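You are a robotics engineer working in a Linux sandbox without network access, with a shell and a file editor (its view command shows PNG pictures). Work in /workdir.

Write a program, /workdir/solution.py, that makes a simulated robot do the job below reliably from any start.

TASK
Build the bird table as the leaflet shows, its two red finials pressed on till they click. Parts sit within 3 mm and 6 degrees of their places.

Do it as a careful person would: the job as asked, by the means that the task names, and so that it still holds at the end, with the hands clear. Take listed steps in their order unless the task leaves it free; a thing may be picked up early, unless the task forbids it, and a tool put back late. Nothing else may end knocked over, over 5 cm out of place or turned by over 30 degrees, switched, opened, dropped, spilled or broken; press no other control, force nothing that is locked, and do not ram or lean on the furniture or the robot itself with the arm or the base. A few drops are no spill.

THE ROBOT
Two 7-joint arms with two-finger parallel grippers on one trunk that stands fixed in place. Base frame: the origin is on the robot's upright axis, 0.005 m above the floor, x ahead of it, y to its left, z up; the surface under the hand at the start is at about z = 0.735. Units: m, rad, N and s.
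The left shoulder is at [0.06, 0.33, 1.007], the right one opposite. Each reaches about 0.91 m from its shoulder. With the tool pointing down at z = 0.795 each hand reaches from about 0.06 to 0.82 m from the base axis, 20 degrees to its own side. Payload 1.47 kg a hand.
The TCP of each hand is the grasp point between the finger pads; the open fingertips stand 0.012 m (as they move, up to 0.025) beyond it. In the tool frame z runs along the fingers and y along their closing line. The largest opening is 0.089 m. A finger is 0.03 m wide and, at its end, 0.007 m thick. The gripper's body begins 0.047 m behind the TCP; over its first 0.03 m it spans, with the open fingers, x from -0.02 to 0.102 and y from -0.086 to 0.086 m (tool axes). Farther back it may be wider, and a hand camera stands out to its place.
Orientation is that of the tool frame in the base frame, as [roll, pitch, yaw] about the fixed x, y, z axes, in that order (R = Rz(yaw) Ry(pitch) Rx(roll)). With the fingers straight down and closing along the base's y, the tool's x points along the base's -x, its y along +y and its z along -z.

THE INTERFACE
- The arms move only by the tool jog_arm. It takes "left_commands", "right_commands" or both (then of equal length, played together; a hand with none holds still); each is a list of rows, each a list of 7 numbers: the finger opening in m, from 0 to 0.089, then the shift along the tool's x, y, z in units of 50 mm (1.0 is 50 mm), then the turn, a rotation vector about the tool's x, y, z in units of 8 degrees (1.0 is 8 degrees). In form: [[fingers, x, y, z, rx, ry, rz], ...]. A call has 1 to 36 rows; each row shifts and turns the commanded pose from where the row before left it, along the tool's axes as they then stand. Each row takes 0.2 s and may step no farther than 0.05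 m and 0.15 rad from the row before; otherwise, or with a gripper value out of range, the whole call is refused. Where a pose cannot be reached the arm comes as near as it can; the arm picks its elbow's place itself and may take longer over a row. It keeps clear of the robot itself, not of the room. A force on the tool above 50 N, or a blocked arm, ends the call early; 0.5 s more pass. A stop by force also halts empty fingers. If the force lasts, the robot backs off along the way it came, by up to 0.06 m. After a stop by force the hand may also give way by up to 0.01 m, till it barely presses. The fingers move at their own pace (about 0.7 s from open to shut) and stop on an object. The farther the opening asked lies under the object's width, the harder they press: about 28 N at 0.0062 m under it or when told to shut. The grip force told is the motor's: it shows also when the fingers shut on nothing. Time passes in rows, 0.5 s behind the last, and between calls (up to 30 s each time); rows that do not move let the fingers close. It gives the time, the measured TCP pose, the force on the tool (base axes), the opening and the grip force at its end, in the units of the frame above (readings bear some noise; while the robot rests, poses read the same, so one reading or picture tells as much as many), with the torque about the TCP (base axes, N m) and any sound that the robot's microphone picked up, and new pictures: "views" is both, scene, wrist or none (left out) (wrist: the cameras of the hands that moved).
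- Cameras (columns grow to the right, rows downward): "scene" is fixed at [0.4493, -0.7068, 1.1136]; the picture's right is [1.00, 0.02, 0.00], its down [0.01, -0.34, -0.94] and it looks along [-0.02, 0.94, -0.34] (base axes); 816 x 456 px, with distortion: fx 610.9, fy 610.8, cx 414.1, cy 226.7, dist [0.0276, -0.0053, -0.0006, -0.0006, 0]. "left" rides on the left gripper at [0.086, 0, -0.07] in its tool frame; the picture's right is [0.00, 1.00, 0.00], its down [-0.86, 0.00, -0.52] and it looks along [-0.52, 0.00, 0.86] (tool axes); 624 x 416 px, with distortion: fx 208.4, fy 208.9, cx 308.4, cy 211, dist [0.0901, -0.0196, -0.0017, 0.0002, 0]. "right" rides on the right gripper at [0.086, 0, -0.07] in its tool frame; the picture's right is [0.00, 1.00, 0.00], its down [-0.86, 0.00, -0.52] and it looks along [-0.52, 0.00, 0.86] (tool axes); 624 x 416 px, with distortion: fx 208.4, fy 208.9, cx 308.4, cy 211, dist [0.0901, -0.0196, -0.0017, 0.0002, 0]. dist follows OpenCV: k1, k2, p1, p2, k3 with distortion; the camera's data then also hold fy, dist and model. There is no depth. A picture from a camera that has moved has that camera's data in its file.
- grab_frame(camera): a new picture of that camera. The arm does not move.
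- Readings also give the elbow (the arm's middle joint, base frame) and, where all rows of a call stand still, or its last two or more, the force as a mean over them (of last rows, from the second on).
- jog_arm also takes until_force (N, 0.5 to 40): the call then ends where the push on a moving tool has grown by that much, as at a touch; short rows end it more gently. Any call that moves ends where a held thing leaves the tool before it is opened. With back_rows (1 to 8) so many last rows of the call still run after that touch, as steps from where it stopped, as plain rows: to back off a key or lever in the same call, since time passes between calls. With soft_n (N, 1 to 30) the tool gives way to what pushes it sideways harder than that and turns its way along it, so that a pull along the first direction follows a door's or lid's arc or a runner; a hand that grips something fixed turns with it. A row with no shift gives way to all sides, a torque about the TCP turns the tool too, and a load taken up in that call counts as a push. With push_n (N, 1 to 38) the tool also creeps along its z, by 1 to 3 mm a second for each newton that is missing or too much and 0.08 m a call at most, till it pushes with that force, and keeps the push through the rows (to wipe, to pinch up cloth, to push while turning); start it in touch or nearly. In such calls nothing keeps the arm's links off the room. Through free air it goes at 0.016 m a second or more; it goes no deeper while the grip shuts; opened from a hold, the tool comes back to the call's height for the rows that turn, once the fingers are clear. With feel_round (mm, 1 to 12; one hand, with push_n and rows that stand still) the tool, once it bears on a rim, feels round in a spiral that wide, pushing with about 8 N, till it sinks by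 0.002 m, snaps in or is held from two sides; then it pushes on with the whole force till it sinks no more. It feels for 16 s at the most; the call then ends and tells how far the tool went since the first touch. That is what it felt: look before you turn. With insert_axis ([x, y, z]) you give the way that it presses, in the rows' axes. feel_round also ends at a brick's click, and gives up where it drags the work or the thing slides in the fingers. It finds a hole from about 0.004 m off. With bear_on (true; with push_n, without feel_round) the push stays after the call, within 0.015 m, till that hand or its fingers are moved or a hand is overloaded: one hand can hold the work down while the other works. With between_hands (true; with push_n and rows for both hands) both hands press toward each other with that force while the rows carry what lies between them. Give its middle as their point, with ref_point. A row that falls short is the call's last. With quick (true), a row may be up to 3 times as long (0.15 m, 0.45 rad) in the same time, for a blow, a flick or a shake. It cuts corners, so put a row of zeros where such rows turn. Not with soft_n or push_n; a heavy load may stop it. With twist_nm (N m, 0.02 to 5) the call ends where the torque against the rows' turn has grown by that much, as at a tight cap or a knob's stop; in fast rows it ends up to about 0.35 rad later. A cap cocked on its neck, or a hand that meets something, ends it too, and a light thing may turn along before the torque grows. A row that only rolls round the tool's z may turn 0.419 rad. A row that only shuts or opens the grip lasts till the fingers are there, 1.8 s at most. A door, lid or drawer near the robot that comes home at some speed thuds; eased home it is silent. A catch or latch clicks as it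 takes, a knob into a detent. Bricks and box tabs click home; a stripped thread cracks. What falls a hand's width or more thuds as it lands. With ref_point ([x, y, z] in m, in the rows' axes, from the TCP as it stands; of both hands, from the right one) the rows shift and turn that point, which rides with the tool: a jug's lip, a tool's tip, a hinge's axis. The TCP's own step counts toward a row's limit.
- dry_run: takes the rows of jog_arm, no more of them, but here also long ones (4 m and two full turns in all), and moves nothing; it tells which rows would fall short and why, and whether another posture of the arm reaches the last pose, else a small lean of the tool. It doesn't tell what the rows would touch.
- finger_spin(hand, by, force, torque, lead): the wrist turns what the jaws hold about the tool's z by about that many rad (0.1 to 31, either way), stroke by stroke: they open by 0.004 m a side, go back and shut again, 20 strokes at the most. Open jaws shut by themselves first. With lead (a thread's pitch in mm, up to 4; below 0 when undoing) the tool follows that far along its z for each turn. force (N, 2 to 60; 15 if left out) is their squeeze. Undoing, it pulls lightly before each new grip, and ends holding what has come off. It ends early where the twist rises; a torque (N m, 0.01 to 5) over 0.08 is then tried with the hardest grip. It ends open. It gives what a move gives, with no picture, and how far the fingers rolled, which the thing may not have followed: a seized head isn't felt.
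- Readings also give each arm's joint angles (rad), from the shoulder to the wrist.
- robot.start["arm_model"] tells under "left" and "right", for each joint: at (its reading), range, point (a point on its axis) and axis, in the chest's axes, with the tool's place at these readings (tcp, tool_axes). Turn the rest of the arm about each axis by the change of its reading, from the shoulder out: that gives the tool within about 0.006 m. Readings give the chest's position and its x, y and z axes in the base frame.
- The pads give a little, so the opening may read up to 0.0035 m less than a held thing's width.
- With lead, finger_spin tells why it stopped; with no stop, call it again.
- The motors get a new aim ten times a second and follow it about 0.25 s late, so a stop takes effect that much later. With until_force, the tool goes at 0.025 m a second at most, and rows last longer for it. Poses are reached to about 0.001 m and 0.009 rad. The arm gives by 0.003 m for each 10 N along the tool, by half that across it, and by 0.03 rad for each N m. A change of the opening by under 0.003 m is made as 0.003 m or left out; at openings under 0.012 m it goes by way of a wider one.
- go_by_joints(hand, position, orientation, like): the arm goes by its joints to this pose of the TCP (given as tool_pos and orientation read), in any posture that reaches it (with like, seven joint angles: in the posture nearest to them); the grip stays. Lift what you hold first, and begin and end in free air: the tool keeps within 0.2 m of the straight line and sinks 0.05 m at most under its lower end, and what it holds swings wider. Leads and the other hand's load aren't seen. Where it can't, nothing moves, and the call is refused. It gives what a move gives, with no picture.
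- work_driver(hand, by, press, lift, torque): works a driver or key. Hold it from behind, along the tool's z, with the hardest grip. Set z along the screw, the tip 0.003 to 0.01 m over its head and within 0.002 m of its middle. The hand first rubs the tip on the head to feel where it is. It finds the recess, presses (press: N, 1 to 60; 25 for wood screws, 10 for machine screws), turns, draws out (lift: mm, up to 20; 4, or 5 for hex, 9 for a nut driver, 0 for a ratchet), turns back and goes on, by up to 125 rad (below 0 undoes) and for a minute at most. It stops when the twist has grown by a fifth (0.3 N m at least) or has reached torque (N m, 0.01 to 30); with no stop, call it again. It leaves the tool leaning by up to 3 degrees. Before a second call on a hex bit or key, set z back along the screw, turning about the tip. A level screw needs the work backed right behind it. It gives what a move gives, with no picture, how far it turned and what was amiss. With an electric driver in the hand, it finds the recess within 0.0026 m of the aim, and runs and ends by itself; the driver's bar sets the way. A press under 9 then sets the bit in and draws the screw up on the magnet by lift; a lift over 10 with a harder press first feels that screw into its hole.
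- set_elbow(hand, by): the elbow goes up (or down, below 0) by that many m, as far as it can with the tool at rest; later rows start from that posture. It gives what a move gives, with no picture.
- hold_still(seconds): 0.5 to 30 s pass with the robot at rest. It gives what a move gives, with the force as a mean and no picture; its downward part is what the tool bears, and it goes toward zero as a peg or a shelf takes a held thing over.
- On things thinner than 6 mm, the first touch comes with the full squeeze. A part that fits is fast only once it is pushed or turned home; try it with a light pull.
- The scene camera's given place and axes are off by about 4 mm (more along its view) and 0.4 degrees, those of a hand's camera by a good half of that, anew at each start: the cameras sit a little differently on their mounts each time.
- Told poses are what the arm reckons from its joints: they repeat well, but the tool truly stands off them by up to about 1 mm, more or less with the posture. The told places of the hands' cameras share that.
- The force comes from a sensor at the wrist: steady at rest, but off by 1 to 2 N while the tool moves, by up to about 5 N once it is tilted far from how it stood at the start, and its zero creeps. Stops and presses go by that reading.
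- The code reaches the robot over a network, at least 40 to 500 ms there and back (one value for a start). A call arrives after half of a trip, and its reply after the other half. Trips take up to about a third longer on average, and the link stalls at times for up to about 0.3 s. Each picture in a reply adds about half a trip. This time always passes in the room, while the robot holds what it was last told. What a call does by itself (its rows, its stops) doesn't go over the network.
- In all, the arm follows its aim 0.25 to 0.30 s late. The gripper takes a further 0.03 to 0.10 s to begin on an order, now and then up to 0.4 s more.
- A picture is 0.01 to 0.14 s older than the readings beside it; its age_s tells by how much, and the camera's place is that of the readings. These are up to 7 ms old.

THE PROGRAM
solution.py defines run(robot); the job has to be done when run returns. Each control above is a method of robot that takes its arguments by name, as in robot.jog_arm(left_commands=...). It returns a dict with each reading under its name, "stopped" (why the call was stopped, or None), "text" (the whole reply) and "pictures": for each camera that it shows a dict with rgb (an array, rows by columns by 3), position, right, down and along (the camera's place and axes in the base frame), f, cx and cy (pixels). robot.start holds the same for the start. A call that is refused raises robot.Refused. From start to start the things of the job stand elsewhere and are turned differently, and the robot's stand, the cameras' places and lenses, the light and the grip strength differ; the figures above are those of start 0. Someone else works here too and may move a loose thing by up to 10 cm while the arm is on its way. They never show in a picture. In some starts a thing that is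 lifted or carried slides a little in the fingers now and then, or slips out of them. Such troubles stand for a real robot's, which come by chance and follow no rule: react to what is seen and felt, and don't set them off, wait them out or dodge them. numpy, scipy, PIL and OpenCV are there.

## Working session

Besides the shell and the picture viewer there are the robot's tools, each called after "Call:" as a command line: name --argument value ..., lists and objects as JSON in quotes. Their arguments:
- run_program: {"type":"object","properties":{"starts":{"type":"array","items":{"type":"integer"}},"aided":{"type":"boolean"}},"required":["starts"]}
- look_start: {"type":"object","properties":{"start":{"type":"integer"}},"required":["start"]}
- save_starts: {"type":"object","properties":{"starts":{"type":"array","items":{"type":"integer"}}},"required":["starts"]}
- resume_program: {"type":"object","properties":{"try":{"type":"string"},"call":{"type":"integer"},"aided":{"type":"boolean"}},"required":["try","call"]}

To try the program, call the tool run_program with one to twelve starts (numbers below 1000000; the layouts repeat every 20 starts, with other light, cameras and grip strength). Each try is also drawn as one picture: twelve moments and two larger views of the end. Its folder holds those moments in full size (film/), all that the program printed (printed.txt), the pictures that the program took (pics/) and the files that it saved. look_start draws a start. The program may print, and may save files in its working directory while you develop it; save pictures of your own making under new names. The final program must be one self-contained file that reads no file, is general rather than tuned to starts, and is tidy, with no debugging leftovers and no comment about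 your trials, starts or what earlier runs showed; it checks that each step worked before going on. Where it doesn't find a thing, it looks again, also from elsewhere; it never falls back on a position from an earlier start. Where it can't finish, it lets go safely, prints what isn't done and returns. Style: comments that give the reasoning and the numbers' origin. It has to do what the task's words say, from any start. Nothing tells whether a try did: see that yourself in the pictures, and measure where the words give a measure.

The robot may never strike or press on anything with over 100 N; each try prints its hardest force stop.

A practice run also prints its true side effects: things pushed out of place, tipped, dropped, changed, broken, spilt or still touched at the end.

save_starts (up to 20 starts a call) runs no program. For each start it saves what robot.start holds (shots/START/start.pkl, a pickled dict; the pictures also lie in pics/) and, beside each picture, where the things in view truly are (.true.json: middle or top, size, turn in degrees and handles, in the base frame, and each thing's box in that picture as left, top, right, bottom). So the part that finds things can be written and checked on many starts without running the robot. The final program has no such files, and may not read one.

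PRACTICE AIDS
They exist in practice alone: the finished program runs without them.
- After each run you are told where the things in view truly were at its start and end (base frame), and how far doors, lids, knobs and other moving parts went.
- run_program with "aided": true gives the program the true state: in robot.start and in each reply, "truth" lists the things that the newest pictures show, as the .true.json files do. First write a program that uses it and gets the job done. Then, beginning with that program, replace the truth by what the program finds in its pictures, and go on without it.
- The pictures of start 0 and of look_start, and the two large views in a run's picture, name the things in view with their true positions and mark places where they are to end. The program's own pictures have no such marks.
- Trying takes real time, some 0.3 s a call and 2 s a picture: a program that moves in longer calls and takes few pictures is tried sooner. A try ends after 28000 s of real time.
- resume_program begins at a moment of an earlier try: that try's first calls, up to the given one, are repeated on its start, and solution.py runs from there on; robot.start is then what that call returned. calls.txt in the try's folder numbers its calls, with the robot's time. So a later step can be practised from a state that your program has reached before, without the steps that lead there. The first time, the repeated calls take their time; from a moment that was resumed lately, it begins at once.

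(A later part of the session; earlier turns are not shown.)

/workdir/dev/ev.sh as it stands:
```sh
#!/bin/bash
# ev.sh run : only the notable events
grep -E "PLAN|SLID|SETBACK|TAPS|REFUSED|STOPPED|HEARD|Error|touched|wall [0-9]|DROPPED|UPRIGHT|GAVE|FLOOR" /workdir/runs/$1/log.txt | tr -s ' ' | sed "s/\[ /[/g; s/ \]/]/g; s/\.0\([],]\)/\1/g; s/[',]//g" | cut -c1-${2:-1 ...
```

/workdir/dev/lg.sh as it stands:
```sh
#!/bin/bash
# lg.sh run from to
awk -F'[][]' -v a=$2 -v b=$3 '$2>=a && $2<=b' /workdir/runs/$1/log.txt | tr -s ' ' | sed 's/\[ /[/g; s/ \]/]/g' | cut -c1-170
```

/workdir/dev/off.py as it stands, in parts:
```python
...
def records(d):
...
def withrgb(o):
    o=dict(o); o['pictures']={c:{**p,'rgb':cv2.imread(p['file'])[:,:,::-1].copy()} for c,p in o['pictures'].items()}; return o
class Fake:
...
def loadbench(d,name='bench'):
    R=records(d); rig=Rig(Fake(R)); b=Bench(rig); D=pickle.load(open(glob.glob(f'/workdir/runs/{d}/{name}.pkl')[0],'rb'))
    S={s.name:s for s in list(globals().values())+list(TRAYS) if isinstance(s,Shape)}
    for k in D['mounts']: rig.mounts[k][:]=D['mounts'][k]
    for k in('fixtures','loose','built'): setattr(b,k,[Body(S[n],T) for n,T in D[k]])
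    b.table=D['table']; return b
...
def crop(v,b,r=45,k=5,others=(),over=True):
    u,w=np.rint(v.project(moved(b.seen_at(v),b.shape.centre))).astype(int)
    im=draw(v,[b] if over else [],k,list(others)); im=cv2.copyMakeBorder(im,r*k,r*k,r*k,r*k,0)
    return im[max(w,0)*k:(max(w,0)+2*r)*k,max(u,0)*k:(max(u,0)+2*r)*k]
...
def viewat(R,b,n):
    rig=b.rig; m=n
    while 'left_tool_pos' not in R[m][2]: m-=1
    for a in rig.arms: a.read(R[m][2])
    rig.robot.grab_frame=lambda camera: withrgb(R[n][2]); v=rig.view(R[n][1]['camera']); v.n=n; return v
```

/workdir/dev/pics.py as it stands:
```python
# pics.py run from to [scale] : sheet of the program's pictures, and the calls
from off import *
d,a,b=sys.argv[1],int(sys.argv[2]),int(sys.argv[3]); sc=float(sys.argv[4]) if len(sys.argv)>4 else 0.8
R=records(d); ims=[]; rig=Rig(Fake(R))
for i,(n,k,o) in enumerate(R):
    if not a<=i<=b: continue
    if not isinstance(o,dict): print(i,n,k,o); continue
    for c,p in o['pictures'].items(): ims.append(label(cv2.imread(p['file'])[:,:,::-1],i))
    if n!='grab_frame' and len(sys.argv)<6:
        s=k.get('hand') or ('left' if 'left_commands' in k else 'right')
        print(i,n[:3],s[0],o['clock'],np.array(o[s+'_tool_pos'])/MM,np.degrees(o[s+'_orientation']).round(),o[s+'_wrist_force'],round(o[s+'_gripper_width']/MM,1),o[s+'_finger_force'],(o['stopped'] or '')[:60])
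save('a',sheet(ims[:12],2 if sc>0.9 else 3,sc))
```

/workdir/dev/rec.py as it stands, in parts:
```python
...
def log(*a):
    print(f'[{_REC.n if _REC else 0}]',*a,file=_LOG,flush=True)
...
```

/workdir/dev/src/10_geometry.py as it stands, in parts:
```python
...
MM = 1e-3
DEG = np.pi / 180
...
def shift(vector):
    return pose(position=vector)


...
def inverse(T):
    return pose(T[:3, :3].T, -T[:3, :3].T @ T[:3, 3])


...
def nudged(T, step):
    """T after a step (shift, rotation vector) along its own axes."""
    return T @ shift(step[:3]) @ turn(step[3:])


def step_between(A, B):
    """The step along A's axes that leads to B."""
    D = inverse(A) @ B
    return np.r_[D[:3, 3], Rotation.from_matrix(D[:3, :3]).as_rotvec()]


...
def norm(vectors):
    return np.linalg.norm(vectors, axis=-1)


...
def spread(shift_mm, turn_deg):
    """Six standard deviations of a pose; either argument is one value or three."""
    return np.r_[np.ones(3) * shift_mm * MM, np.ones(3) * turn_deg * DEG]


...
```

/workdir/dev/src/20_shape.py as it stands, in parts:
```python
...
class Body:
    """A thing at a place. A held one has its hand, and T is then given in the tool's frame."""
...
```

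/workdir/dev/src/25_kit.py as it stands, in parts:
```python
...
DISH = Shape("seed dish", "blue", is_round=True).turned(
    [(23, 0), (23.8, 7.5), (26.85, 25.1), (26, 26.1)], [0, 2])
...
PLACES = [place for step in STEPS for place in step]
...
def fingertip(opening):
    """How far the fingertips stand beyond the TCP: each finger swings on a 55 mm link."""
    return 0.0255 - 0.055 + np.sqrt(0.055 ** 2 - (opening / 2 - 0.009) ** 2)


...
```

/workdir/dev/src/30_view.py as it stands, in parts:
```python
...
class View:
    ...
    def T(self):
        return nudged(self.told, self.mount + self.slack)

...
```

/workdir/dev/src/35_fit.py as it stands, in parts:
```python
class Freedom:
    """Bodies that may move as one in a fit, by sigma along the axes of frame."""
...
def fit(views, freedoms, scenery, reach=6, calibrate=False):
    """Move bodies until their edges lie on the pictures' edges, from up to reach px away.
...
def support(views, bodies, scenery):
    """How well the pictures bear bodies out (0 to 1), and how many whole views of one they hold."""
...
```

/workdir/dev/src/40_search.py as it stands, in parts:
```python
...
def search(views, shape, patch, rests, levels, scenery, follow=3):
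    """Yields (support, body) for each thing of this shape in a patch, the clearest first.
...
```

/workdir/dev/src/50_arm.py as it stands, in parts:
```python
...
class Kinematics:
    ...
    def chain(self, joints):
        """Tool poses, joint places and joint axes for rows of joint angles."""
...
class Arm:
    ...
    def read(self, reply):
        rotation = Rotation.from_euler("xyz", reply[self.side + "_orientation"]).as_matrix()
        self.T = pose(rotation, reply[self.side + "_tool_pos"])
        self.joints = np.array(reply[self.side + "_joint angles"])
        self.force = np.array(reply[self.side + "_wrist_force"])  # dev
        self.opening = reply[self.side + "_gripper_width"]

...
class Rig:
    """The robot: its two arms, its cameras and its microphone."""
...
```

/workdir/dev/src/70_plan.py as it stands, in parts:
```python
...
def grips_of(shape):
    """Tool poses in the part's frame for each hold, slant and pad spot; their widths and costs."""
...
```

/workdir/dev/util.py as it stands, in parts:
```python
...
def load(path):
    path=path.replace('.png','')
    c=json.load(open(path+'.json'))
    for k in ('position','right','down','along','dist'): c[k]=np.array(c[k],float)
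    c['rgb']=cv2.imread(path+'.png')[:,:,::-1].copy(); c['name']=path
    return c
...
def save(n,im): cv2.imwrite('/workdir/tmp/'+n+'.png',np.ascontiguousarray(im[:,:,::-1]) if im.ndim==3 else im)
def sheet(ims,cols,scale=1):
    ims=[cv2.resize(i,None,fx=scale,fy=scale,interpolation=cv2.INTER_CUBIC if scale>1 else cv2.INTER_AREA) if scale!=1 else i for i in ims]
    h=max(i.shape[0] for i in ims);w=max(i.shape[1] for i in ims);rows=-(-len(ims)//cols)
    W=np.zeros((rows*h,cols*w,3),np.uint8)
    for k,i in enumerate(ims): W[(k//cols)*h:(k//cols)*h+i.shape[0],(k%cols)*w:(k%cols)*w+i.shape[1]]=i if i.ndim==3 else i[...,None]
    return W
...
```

View /workdir/tmp/a.png

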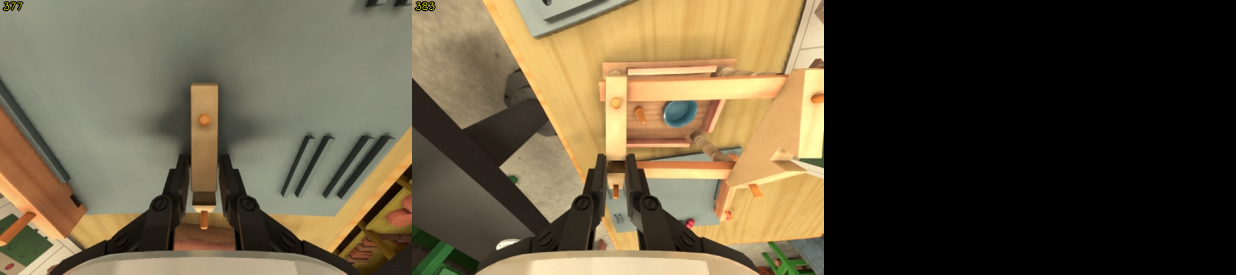

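```bash
cd /workdir/dev && python - <<'E'
import re,glob
for f in sorted(glob.glob('../runs/018_*/log.txt')):
    name=''
    for l in open(f):
        if 'PLAN' in l: name=' '.join(l.split()[2:4])
        m=re.search(r'^\[(\d+)\]\s+in hand ([\d.]+) .*loose ([\d.]+) (.*)',l)
        if m and not ('84' in f and int(m[1])>600):
            a,b=float(m[2]),float(m[3])
            if b>a+0.12 or a<0.35: print(f[-10:-8],m[1],name,a,b,re.sub(' +',' ',m[4]))
E
grep -h "touched" ../runs/018_*/log.txt | awk '{printf "%s ",$NF}'; echo; grep -B6 "STOPPED" ../runs/018_start{78,80}/log.txt | grep "STOPPED\|gripped" | cut -c1-120; grep -h TAPS ../runs/018_*/log.txt | awk '{n=$(NF-1); $1=$2=$NF=$(NF-1)=""; a[$0]=a[$0]" "n} END{for(k in a) print k":"a[k]}'; ./ev.sh 018_start86 | grep -B3 -A3 SETBACK
```

```text
77 46 short slat 0.57 0.71 [-7.45 0.31 2.49 -0.05 6.44 0.31] 
77 177 seed dish 0.5 0.67 [-7.38 0.45 4.28 0.05 -3.38 -0.02] 
77 383 gable True 0.16 0.27 [-10.87 -0.38 10.24 -0.13 -0.57 -0.45] 
78 205 seed dish 0.29 0.33 [ 1.36 0.34 -0.17 -0. 2.81 0.01] 
78 207 seed dish 0.32 0.38 [ 1.51 0.26 -1.33 0. 6.74 0. ] 
78 370 gable True 0.3 0.66 [ 0.02 0.3 4.31 -0.03 -0.44 0.17] 
78 372 gable True 0.33 0.62 [-0.86 0.1 4.23 0.03 -0.49 0.28] SLID
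78 486 ridge cap 0.58 0.88 [-0.63 -0.11 2.84 0.04 -0.13 0.06] 
78 488 ridge cap 0.61 0.89 [-1.03 0.01 2.84 0.08 -1.2 -0.08] SLID
78 545 finial False 0.41 0.54 [ 0.72 0.27 -1.47 -0.02 -2.68 -0.04] 
79 174 seed dish 0.41 0.67 [-8.06 0.19 4.92 -0.01 -4.02 -0.02] 
79 176 seed dish 0.41 0.67 [-8.28 0.59 5.14 -0.04 -5.05 -0.06] SLID
79 197 seed dish 0.18 0.29 [ 0.96 0.26 -6.13 0.03 -3.72 -0. ] 
79 199 seed dish 0.2 0.3 [-2.82 0.16 -0.49 -0.28 -9.32 -0.02] 
79 217 seed dish 0.25 0.36 [-3.1 0.66 2.13 -0.08 3.14 -0.04] 
79 219 seed dish 0.27 0.34 [-0.9 0.78 1.74 0.08 7.46 -0.04] 
80 439 roof panel 0.6 0.74 [-0.18 0.17 0.77 0.15 -0.16 -0.08] 
80 496 ridge cap 0.42 0.94 [-0.21 -0.09 2.54 0.03 0.14 -0.02] 
80 498 ridge cap 0.48 0.95 [-0.41 0.28 2.56 0.05 0.72 -0.37] SLID
80 554 finial False 0.41 0.55 [-0.72 0.09 0.16 -0.01 -2.54 -0.03] 
81 172 seed dish 0.32 0.34 [-1.35 0.75 2.07 0.27 6.41 0.01] 
81 195 post True 0.4 0.55 [ 0.04 0.64 2.07 -0.09 0.37 0. ] 
82 185 seed dish 0.32 0.32 [-0.27 0.12 0.8 -0.1 1.06 0. ] 
82 187 seed dish 0.26 0.29 [ 0.52 0.13 0.13 -0.09 2.02 0. ] 
83 167 seed dish 0.27 0.29 [-0.46 0.07 -0.77 0.04 0.6 0. ] 
83 169 seed dish 0.24 0.24 [-0.59 -0.04 1.55 0.26 2.69 -0. ] 
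84 72 short slat 0.5 0.71 [ 0.46 -0.16 3.43 -0.08 -1.03 -0.05] 
84 74 short slat 0.51 0.69 [-0.01 -0.13 3.6 -0.15 -1.12 -0.03] 
84 176 seed dish 0.58 0.72 [-7. 0.34 4.63 0.03 -3.8 -0.02] 
84 178 seed dish 0.59 0.75 [-6.81 0.22 4.96 -0.01 -3.23 -0.02] 
84 590 finial True 0.29 0.48 [ 0.75 -0.12 0.27 -0.05 -2.56 0.01] 
85 168 seed dish 0.26 0.33 [-2.97 -0.09 1.65 -0.01 4.55 0.01] 
85 170 seed dish 0.31 0.31 [ 0.65 -0.01 -0.07 0.01 2.18 -0. ] 
85 466 finial True 0.5 0.63 [ 6.82 -0.32 -6.08 -0.01 -14.84 0.04] 
85 468 finial True 0.44 0.58 [ 6.55 0.46 -6.47 0.08 -14.34 -0.02] 
86 171 seed dish 0.34 0.39 [ 1.41 0.41 -1.78 -0.01 7.69 0. ] 
87 171 seed dish 0.28 0.31 [-1.01 0.19 0.23 0. -1.51 0. ] 
87 173 seed dish 0.31 0.31 [ 1.14 -0.05 -0.1 0.16 2.59 0. ] 
-0.0 0.7 -0.1 0.1 0.9 0.1 -0.6 -0.2 0.0 0.4 0.1 0.7 0.1 -0.6 0.2 -0.9 0.1 -0.0 0.8 0.8 0.2 -0.9 -0.0 -0.3 -0.2 -0.4 -0.4 -0.7 -0.4 -0.5 -0.2 -0.3 -0.4 0.6 0.7 0.4 -0.3 -0.1 -0.3 -0.1 -0.1 -0.2 0.0 0.3 
../runs/018_start78/log.txt-[63]   gripped 0.2 [ 0.43  0.01  0.13  0.19 -0.5   0.08] [-0.1 -0.1 -0.2]
../runs/018_start78/log.txt:[65] STOPPED stopped in row 2 (left hand): the held thing left the tool; the commanded pose 
../runs/018_start80/log.txt-[456]   gripped -0.0 [-0.02  0.27 -0.26  0.13 -0.25 -0.13] [ 0.1 -0.4 -0.1]
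../runs/018_start80/log.txt:[457] STOPPED stopped in row 3 (left hand): the held thing left the tool; the commanded pose
../runs/018_start80/log.txt-[474]   gripped 0.4 [-0.28  0.1  -1.03 -0.46 -0.13  0.3 ] [-0.4  0.   0.4]
../runs/018_start80/log.txt:[475] STOPPED stopped in row 4 (left hand): the held thing left the tool; the commanded pose
  gable  : 1 1 1 1 1 1 1 1 1 1 1 1 1 1 1 1 1 1 1 1 1
  seed dish  : 1 1 1 1 1 1 1 1 1 1 1 1 1 1
  long slat  : 2 1 2 1 4 2 1 3 2 1 1 2 1 2 1 1 2 1 1 1 1 1 1 1
  apple peg  : 2 1 1 1 1 2 2 1 2 1 2 1
  post  : 1 1 2 1 1 1 1 1 2 1 1 1 2 1 1 1 1 1 1 1 1 1 2 2 1 1 1 1 1 2 2 1 1 1 1 1 2 1 1 1 1 1 2 1 1 1 1 1
  ridge cap  : 1 1 1 1 1 1 1 1 1 1
  roof panel  : 1 1 1 1 1 1 1 1 1 1 1 1 1 1 1 1 1 1 1 1
  ridge beam  : 2 1 4 4 2 4 2 2 1 1 1
  finial  : 2 1 1 1 1 1 1 1 1 2 1 2 2 6 2 2 1 1 1 1
  wall plate  : 1 1 1 1 1 1 1 1 1 1 1 1 1 1 1 1 1 1 1 1 1 1
  short slat  : 1 2 2 2 1 2 1 1 2 2 1 1 2 2 2 1 2 1 1 2 2 1 2 1
[488] HEARD snap
[489] PLAN finial False 6.5 (right [48 44] [22 0 32])
[496] touched [-1.32 0.23 -1.92 -0.09 0.13 0.] room 2.0 error -0.3
[500] SETBACK the right arm has no clear way
[515] PLAN finial False 6.5 (right [47 44] [22 0 32])
[521] touched [-1.55 0.16 -1.06 -0.17 0.07 0.03] room 1.75 error -0.1
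[526] REFUSED go_by_joints it found no way there; nothing moved
```

```bash
cd /workdir/dev && ./lg.sh 018_start79 165 235 | grep -v "built\|floor\|mates" | cut -c1-130; python - <<'E'
from off import *
ims=[]
for d,n in (('018_start79',174),('018_start83',169),('018_start79',197)):
    R=records(d); im=withrgb(R[n][2])['pictures'][R[n][1]['camera']]['rgb']; ims.append(im[140:340,210:410])
save('a',sheet(ims,3,2.2))
E
```

```text
[165] confirm 0.69 [0.33 1.03 0.03] rival 0.74 1
[168] confirm 0.65 [-0.09 -0.42 0.53] rival 0.61 0
[169] gripped -1.2 [0.66 0.55 -0.74 -0.19 -0.14 -0.18] [0.6 0.2 0.4]
[174] in hand 0.41 [-0.25 -0.36 -0. 0.16 -0.06 0.05] loose 0.67 [-8.06 0.19 4.92 -0.01 -4.02 -0.02] 
[176] in hand 0.41 [-0.26 0.04 -0. 0.26 -0.11 0.06] loose 0.67 [-8.28 0.59 5.14 -0.04 -5.05 -0.06] SLID
[178] down 3.0 [-0.2 0.11 -1.64] [0.6 0.1 0.4]
[178] TAPS seed dish 1 -1.6
[185] SITS seed dish [0.51 0.23 0.29 0.29 0.3 0.3] 1.8 3.7 [-2.88 1.05 1.52]
[185] PLAN seed dish True 0.4 ('left', [0, 0], [-0.0, 0.0, 34.0])
[188] confirm 0.58 [-0.5 -0.42 0.] rival 0 0
[191] confirm 0.53 [0.1 -0.1 -0.14] rival 0 0
[192] gripped -0.4 [-0.18 0.3 0.3 -0.04 -0.06 -0.41] [0.4 0. 0.6]
[197] in hand 0.18 [0.05 -0.02 0. 0.01 -0.16 0.] loose 0.29 [0.96 0.26 -6.13 0.03 -3.72 -0.] 
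[199] in hand 0.2 [0.02 -0.07 -0. -0.11 -0.19 -0.] loose 0.3 [-2.82 0.16 -0.49 -0.28 -9.32 -0.02] 
[201] down 3.0 [0. -0.8 0.71] [0.5 0.1 0.3]
[201] TAPS seed dish 1 0.7
[207] SITS seed dish [0.62 0.5 0.33 0.62 0.52 0.45] 1.9 6.5 [1.38 0.21 4.05]
[207] PLAN seed dish True 0.5 ('left', [6, 0], [-0.0, 0.0, 34.0])
[210] confirm 0.73 [-0.33 -0.02 0.04] rival 0.51 10
[213] confirm 0.65 [0.2 -0.55 0.42] rival 0.41 6
[214] gripped 0.1 [0.73 0.57 -0.62 -0.6 0.01 -3.11] [0.3 0.1 0.4]
[217] in hand 0.25 [0.14 -0.09 0. -0.01 -0.06 -0.] loose 0.36 [-3.1 0.66 2.13 -0.08 3.14 -0.04] 
[219] in hand 0.27 [0.05 0.01 0. -0.13 0.18 0.] loose 0.34 [-0.9 0.78 1.74 0.08 7.46 -0.04] 
[221] down 3.0 [-0.41 -0.66 1.94] [0.1 -0.2 1.2]
[222] down 6.0 [-0.47 -0.54 1.84] [0.3 0.2 1.]
[222] wiggle
[224] down 3.0 [0.29 -0.66 1.45] [-0.4 -0.1 1.8]
[224] TAPS seed dish 1 1.4
[230] SITS seed dish [0.79 0.73 0.5 0.6 0.63 0.59] 1.6 1.3 [0.82 -0.1 0.91]
[230] PLAN post True 0.9 ('left', [14, 14], [3.0, 0.0, 93.0])
[235] confirm 0.63 [0.44 0.61 -0.01] rival 0.62 1
```

View /workdir/tmp/a.png

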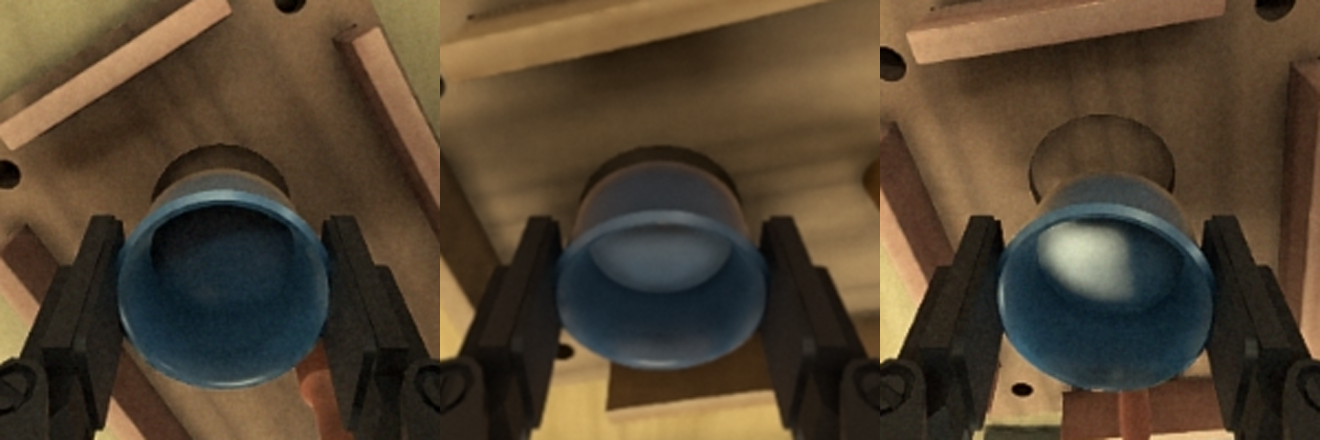

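```bash
cd /workdir/dev && cat > t21.py <<'E'
from off import *
import re
ims=[]
for d,n in (('018_start79',174),('018_start83',169),('018_start77',177),('018_start87',173),('018_start84',178),('018_start85',170)):
    R=records(d); b=loadbench(d,'bench5'); v=viewat(R,b,n); arm=b.rig.arms[R[n][1]['camera']=='right']
    g=[eval(l[l.index('('):])[2] for l in open(f'../runs/{d}/log.txt') if 'PLAN seed dish True' in l][0]; print(g)
    G,W,C=grips_of(DISH); i=np.argmin(norm(G[:,:3,3]/MM-g)+C*0.01)
    body=Body(DISH,inverse(G[i]),arm); pads=shift(Z*(fingertip(W[i])-8*MM))
    ims.append(crop(v,body,70,3))
    res=[]
    for a in range(-20,21,5):
        b2=Body(DISH,nudged(pads,np.r_[0,0,0,0,a*DEG,0])@inverse(pads)@body.T,arm); f=Freedom([b2],spread((1,0.3,1),(0.3,5,0.3)),pads); fit([v],[f],[],5)
        res.append((round(support([v],[b2],[])[0],2),a,step_between(pads,b2.T@inverse(body.T)@pads)/spread(1,1),b2))
    r=max(res,key=lambda r:r[0]); print(d,r[:3]); ims.append(crop(v,r[3],70,3))
save('a',sheet(ims[0:6:2]+ims[1:6:2],3))
E
python t21.py
```

```text
[3.0, 0.0, 33.0]
018_start79 (np.float64(0.45), -5, array([ 0.38, -0.07, -0.08,  0.04,  2.4 ,  0.01]))
[-0.0, 0.0, 34.0]
018_start83 (np.float64(0.28), -10, array([ 0.82,  0.62, -1.14,  0.02,  2.69,  0.  ]))
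[3.0, 0.0, 33.0]
018_start77 (np.float64(0.58), -5, array([-0.19,  0.41, -0.95,  0.1 , -1.82,  0.02]))
[-0.0, 0.0, 34.0]
018_start87 (np.float64(0.33), -10, array([ 1.36,  0.15, -0.81,  0.09,  2.36,  0.01]))
[3.0, 0.0, 33.0]
018_start84 (np.float64(0.65), 0, array([ 0.86,  0.57, -0.46,  0.05,  2.8 ,  0.  ]))
[-0.0, 0.0, 34.0]
018_start85 (np.float64(0.33), 5, array([ 0.86,  0.18, -1.29, -0.01,  8.44,  0.  ]))
```

View /workdir/tmp/a.png

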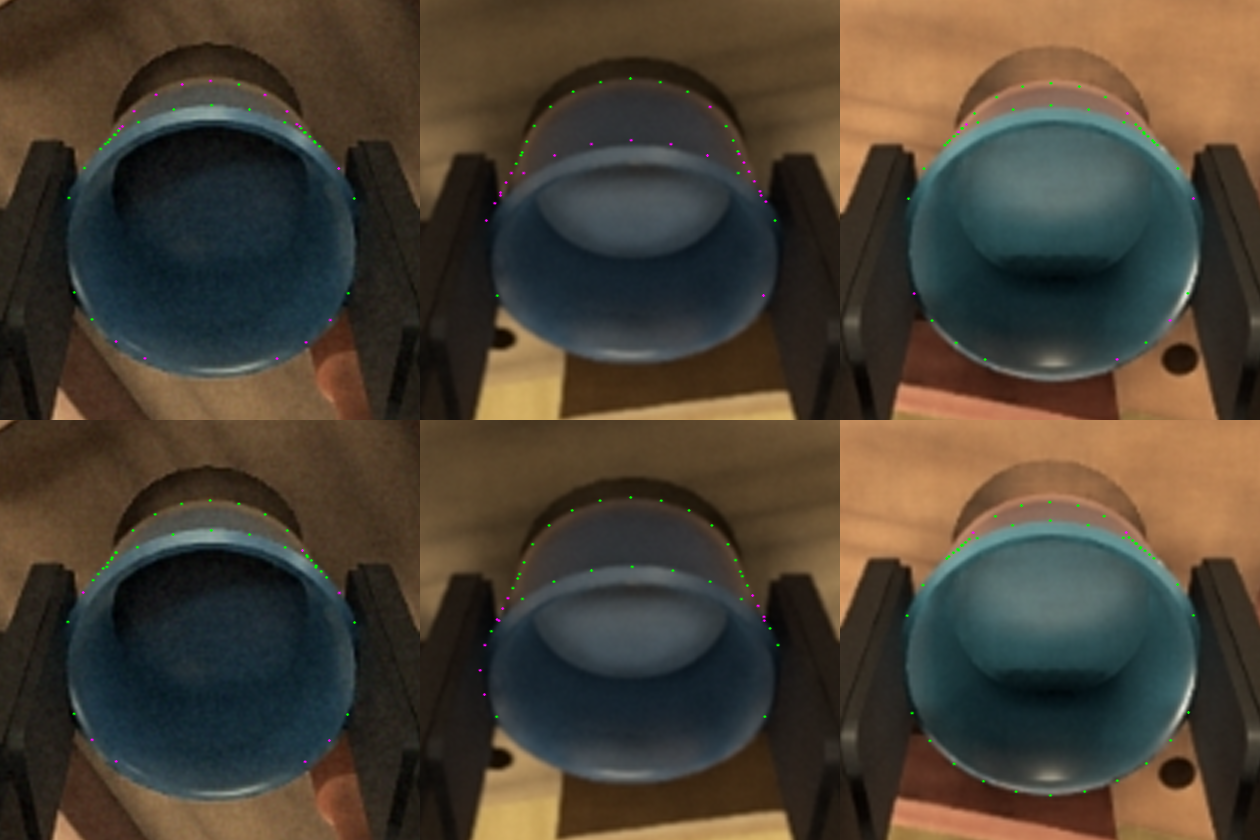

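```bash
cd /workdir/dev && cat > t22.py <<'E'
from off import *
for d in sys.argv[1:]:
    R=records(d); rig=Rig(Fake(R))
    for i,(n,k,o) in enumerate(R):
        if n=='go_by_joints' and not isinstance(o,dict):
            a=rig.arms[k['hand']=='right']; q0=a.joints; q1=np.array(k['like'])
            T=a.kinematics.chain(np.linspace(q0,q1,21))[0]; P=T[:,:3,3]; L=np.linspace(P[0],P[-1],21)
            print(d,i,a.side,q0,q1,P[0],P[-1],'bulge',round(norm(P-L).max()/MM),'sink',round((min(P[0,2],P[-1,2])-P[:,2].min())/MM),'lean',np.degrees(np.arccos(-T[::5,2,2])).round(),'open',a.opening)
        if isinstance(o,dict):
            for a in rig.arms:
                if a.side+'_tool_pos' in o: a.read(o)
E
python t22.py $(cd ../runs; grep -l REFUSED 01[78]_*/log.txt | cut -d/ -f1) | tr -s ' '; python pics.py 018_start86 497 530 0.5 | cut -c1-100
```

```text
017_start74 473 right [ 1.1 0.31 -0.08 2.33 -1.27 0.87 2.48] [ 0.83 0.12 -0. 2.57 -1.81 0.56 -0.64] [ 0.4 -0.02 0.8 ] [ 0.4 -0.06 0.8 ] bulge 11 sink 0 lean [49. 48. 48. 46. 45.] open 0.0164
017_start76 532 right [-0.2 0.72 0.07 1.56 0.66 1.41 -2.39] [0.15 0.1 0.01 2.49 1.01 0.97 0.68] [ 0.59 -0.26 0.82] [ 0.4 -0.14 0.82] bulge 31 sink 0 lean [48. 48. 47. 46. 45.] open 0.0163
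018_start75 494 left [ 1.06 0.75 -0.09 1.49 -0.72 1.38 2.31] [ 1.16 0.28 -0.02 2.22 -0.97 1.01 -0.78] [ 0.49 -0.03 0.83] [ 0.37 -0.01 0.83] bulge 13 sink 0 lean [49. 48. 48. 46. 45.] open 0.0163
018_start84 477 left [ 0.15 1.03 -0.03 0.69 -0.46 1.27 -1.79] [-0.48 0.38 0.02 1.72 0.59 1.09 1.34] [0.81 0.33 0.93] [0.62 0.49 0.93] bulge 28 sink 18 lean [29. 13. 4. 17. 30.] open 0.036
018_start84 478 left [ 0.15 1.03 -0.03 0.69 -0.46 1.27 -1.79] [-0.17 0.7 -0.01 1.2 0.06 1.18 -0.22] [0.81 0.33 0.93] [0.72 0.43 0.91] bulge 10 sink 0 lean [29. 21. 13. 6. 4.] open 0.036
018_start84 1139 left [ 0.78 0.35 0.11 2.26 -1.6 0.72 2.4 ] [ 0.83 0.31 -0.02 2.3 -1.69 0.54 -0.79] [ 0.46 -0. 0.8 ] [ 0.46 -0. 0.8 ] bulge 1 sink 0 lean [49. 48. 47. 46. 45.] open 0.0164
018_start84 1159 left [ 0.63 0.14 0.08 2.06 -0.27 0.76 -2.25] [0.45 0.68 0. 1.05 0.12 1.18 2.55] [ 0.49 -0. 0.93] [0.69 0. 1. ] bulge 17 sink 0 lean [15. 13. 12. 13. 15.] open 0.0175
018_start84 1383 left [ 0.47 0.69 -0.04 1.04 0.13 1.18 2.56] [ 0.72 0.1 -0. 2.01 -0.22 0.85 -2.29] [0.69 0. 1. ] [0.49 0. 0.96] bulge 17 sink 0 lean [14. 13. 12. 13. 15.] open 0.0175
018_start84 1594 right [ 0.48 0.79 -0.04 0.86 0.2 1.27 2.48] [ 0.66 0.06 -0. 2.05 -0.18 0.86 -2.38] [0.69 0.02 1. ] [ 0.49 -0.03 0.96] bulge 24 sink 0 lean [16. 13. 11. 11. 13.] open 0.0175
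018_start84 1595 right [ 0.48 0.79 -0.04 0.86 0.2 1.27 2.48] [ 0.57 0.42 -0.02 1.46 0.01 1.06 0.05] [0.69 0.02 1. ] [0.61 0. 0.99] bulge 6 sink 0 lean [16. 14. 13. 12. 11.] open 0.0175
018_start86 526 right [-0.33 0.02 0.08 2.65 0.94 1.05 0.53] [ 0.37 0.41 0.04 2.12 1.29 0.72 -2.24] [ 0.37 -0.26 0.82] [ 0.51 -0.02 0.81] bulge 35 sink 0 lean [47. 46. 45. 45. 45.] open 0.0163
018_start87 526 left [ 1.19 0.45 -0.03 2.1 -0.94 1.1 2.49] [ 1.1 0.16 -0.01 2.53 -1.54 0.68 -0.67] [ 0.38 -0.01 0.8 ] [ 0.34 -0. 0.8 ] bulge 19 sink 0 lean [49. 49. 48. 47. 45.] open 0.0164
497 jog r 953.8 [ 364.2 -262.6  786.8] [-180.   48.  -85.] [-0.9, 0.8, -2.1] 26.5 0.1 
499 jog r 955.4 [ 364.3 -262.6  786.7] [-180.   48.  -85.] [-0.8, 0.7, -2.1] 16.3 16.9 
500 jog r 956.8 [ 363.7 -262.5  816.9] [-180.   48.  -85.] [-0.5, 0.8, -1.8] 16.3 16.5 
501 go_ r 960.4 [ 365.6 -260.2  811.5] [-180.   48.  -85.] [-0.9, 0.6, -1.7] 16.3 17.0 
503 jog r 962.6 [ 366.3 -260.4  793.6] [-180.   48.  -85.] [-0.7, 0.6, -1.8] 16.3 17.1 
504 jog r 965.2 [ 366.2 -259.6  786.4] [-180.   48.  -85.] [-0.7, 0.6, -1.9] 16.3 16.8 stopped in ro
505 jog r 966.3 [ 366.  -259.5  786.4] [-180.   48.  -85.] [-1.0, 0.7, -2.0] 27.2 0.0 
506 jog r 968.1 [ 369.1 -301.1  823. ] [-180.   48.  -85.] [-0.8, 0.7, -2.2] 27.2 0.1 
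507 go_ r 970.9 [ 250.7 -170.5  937.6] [-180.  -35.  -25.] [-0.3, -1.2, -1.6] 27.2 0.0 
508 jog r 972.6 [ 250.7 -170.8  937.6] [180. -35. -25.] [-0.3, -1.3, -1.6] 88.7 0.0 
510 go_ r 975.3 [ 336.8 -270.8  968.6] [ 180.   15. -115.] [-0.9, -0.3, -1.5] 88.7 0.0 
512 go_ r 980.9 [ 310.8 -198.3  968.4] [180.  15. 155.] [-0.6, -1.1, -1.7] 88.7 0.1 
514 go_ r 983.5 [ 308.5 -331.1  937.4] [-180.  -35.   65.] [-0.5, 0.1, -1.5] 88.7 0.1 
516 jog r 1015.4 [ 308.5 -330.8  937.6] [180. -35.  65.] [-0.3, 0.2, -1.7] 26.9 0.0 
517 go_ r 1019.1 [ 368.1 -299.5  823.4] [-180.   47.  -87.] [-1.0, 0.9, -1.4] 26.9 0.1 
519 jog r 1020.5 [ 368.  -291.5  817. ] [-180.   47.  -86.] [-0.6, 0.8, -1.8] 26.9 0.1 
520 jog r 1023.6 [ 364.7 -257.6  786. ] [-180.   47.  -86.] [-0.7, 1.1, -1.7] 26.9 0.0 
521 jog r 1025.2 [ 365.6 -258.5  784.6] [-180.   47.  -86.] [-0.7, 1.1, -1.1] 26.9 0.0 stopped in ro
522 jog r 1026.1 [ 365.5 -258.3  786.8] [-180.   47.  -86.] [-0.7, 1.0, -1.8] 26.9 0.0 
524 jog r 1028.3 [ 365.5 -258.3  786.7] [-180.   47.  -86.] [-0.6, 0.9, -1.7] 16.3 27.7 
525 jog r 1029.9 [ 365.5 -258.4  816.1] [-180.   47.  -86.] [-0.8, 0.9, -1.9] 16.3 28.1 
526 go_by_joints {'hand': 'right', 'position': [0.51, -0.02156429292866462, 0.8107019141398011], 'or
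527 go_ r 1032.7 [ 462.4 -164.5  814.7] [-135.   -0.    2.] [-1.0, 0.9, -1.7] 16.3 27.9 
528 go_ r 1035.2 [509.6 -21.5 810.8] [180. -45.  90.] [-1.0, 0.6, -2.1] 16.3 28.5 
530 jog r 1037.3 [509.8 -21.3 793. ] [180. -45.  90.] [-0.7, 0.6, -1.9] 16.3 28.3 
```

```bash
cd /workdir/dev && python - <<'E'
from off import *
import re
print([np.round(json.load(open(f))['position'],2).tolist() for f in sorted(glob.glob('../runs/01[28]_*/pics/000_scene.json'))])
names=[p.shape.name for p in PLACES]; names=['floor']+names
for f in sorted(glob.glob('../runs/01[78]_*/log.txt')):
    out=[]
    for l in open(f):
        if '  built [[' in l:
            a,s=eval(l[l.index('[['):])
            if len(a)<=15: out+=[(len(a),names[i][:6],x,y) for i,(x,y) in enumerate(zip(a,s)) if x<0.25 and y>0.6]
            else: out+=[(len(a),names[i][:6],x,y) for i,(x,y) in enumerate(zip(a,s)) if x<0.35 and y>0.6 and i>15]
    print(f[-19:-8],' '.join(map(str,out)).replace("'",'').replace(', ',' '))
E
```

```text
[[-0.16, 0.98, 1.1], [0.02, 1.02, 1.08], [0.09, 1.01, 1.15], [0.7, 1.02, 1.26], [0.05, 1.5, 1.34], [0.15, 1.05, 1.28], [0.22, -0.83, 1.25], [0.02, -0.7, 1.09], [-0.01, 1.31, 1.22], [-0.04, 0.97, 1.27], [0.4, -0.86, 1.09], [0.22, -0.71, 1.13], [0.15, -0.57, 1.21], [-0.03, -0.6, 1.17], [-0.03, 0.98, 1.2], [0.38, -1.12, 1.23], [-0.01, 1.08, 1.1], [0.14, -0.7, 1.21], [0.17, 1.1, 1.06], [0.56, 1.09, 1.07], [0.56, 1.07, 1.14], [0.17, -0.54, 1.12], [0.28, -0.69, 1.25], [0.12, -0.84, 1.1]]
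017_start62 
017_start64 
017_start67 
017_start70 
017_start72 
017_start73 (11 post 0.2 2.0) (11 post 0.2 1.9) (13 post 0.2 1.2) (13 post 0.1 1.1) (14 post 0.2 1.2) (14 post 0.2 1.0)
017_start74 (11 post 0.2 1.9) (13 post 0.2 1.2) (14 post 0.1 1.2) (14 post 0.2 1.0) (15 long s 0.1 0.7)
017_start76 (13 post 0.2 1.2) (14 post 0.2 1.4)
018_start75 (11 short  0.2 1.0) (12 long s 0.2 1.4) (12 post 0.2 1.9) (13 post 0.2 1.4) (14 post 0.2 1.2) (14 post 0.2 1.0) (15 long s 0.2 1.0)
018_start77 (13 post 0.1 1.1) (13 post 0.2 1.1)
018_start78 (11 post 0.2 1.9) (12 post 0.2 1.9) (13 post 0.1 1.1) (13 post 0.2 1.2) (14 post 0.2 1.0) (14 post 0.1 1.2) (15 long s 0.2 1.0)
018_start79 (13 post 0.2 1.2) (13 post 0.2 1.0) (14 post 0.2 1.0) (14 post 0.2 1.2) (15 long s 0.1 0.9)
018_start80 (11 post 0.2 1.9) (12 post 0.2 1.9) (13 post 0.2 1.3) (13 post 0.2 1.2) (14 post 0.2 1.2)
018_start81 (10 apple  0.0 1.9) (10 post 0.1 0.9) (10 post 0.1 1.8)
018_start82 (13 post 0.2 1.3) (14 post 0.2 1.0) (14 post 0.2 1.2)
018_start83 (11 post 0.2 1.9) (13 post 0.1 1.0) (13 post 0.2 1.3) (14 post 0.1 1.2) (14 post 0.2 1.0) (15 long s 0.2 1.0)
018_start84 (11 post 0.2 2.0) (13 post 0.2 1.3) (14 post 0.2 1.2) (14 post 0.1 1.1) (19 roof p 0.3 1.4) (19 ridge  0.3 1.8) (19 roof p 0.3 1.4) (19 ridge  0.3 1.8)
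018_start85 (13 post 0.1 1.1) (13 post 0.2 1.2) (14 post 0.2 1.0) (14 post 0.2 1.2) (15 long s 0.2 0.9)
018_start86 (13 post 0.2 1.0) (13 post 0.1 1.2) (14 post 0.2 1.2) (14 post 0.2 1.0) (15 long s 0.2 0.7)
018_start87 (11 post 0.2 1.9) (12 post 0.2 1.9) (13 post 0.2 1.2) (14 post 0.1 1.4) (14 post 0.2 1.2)
```

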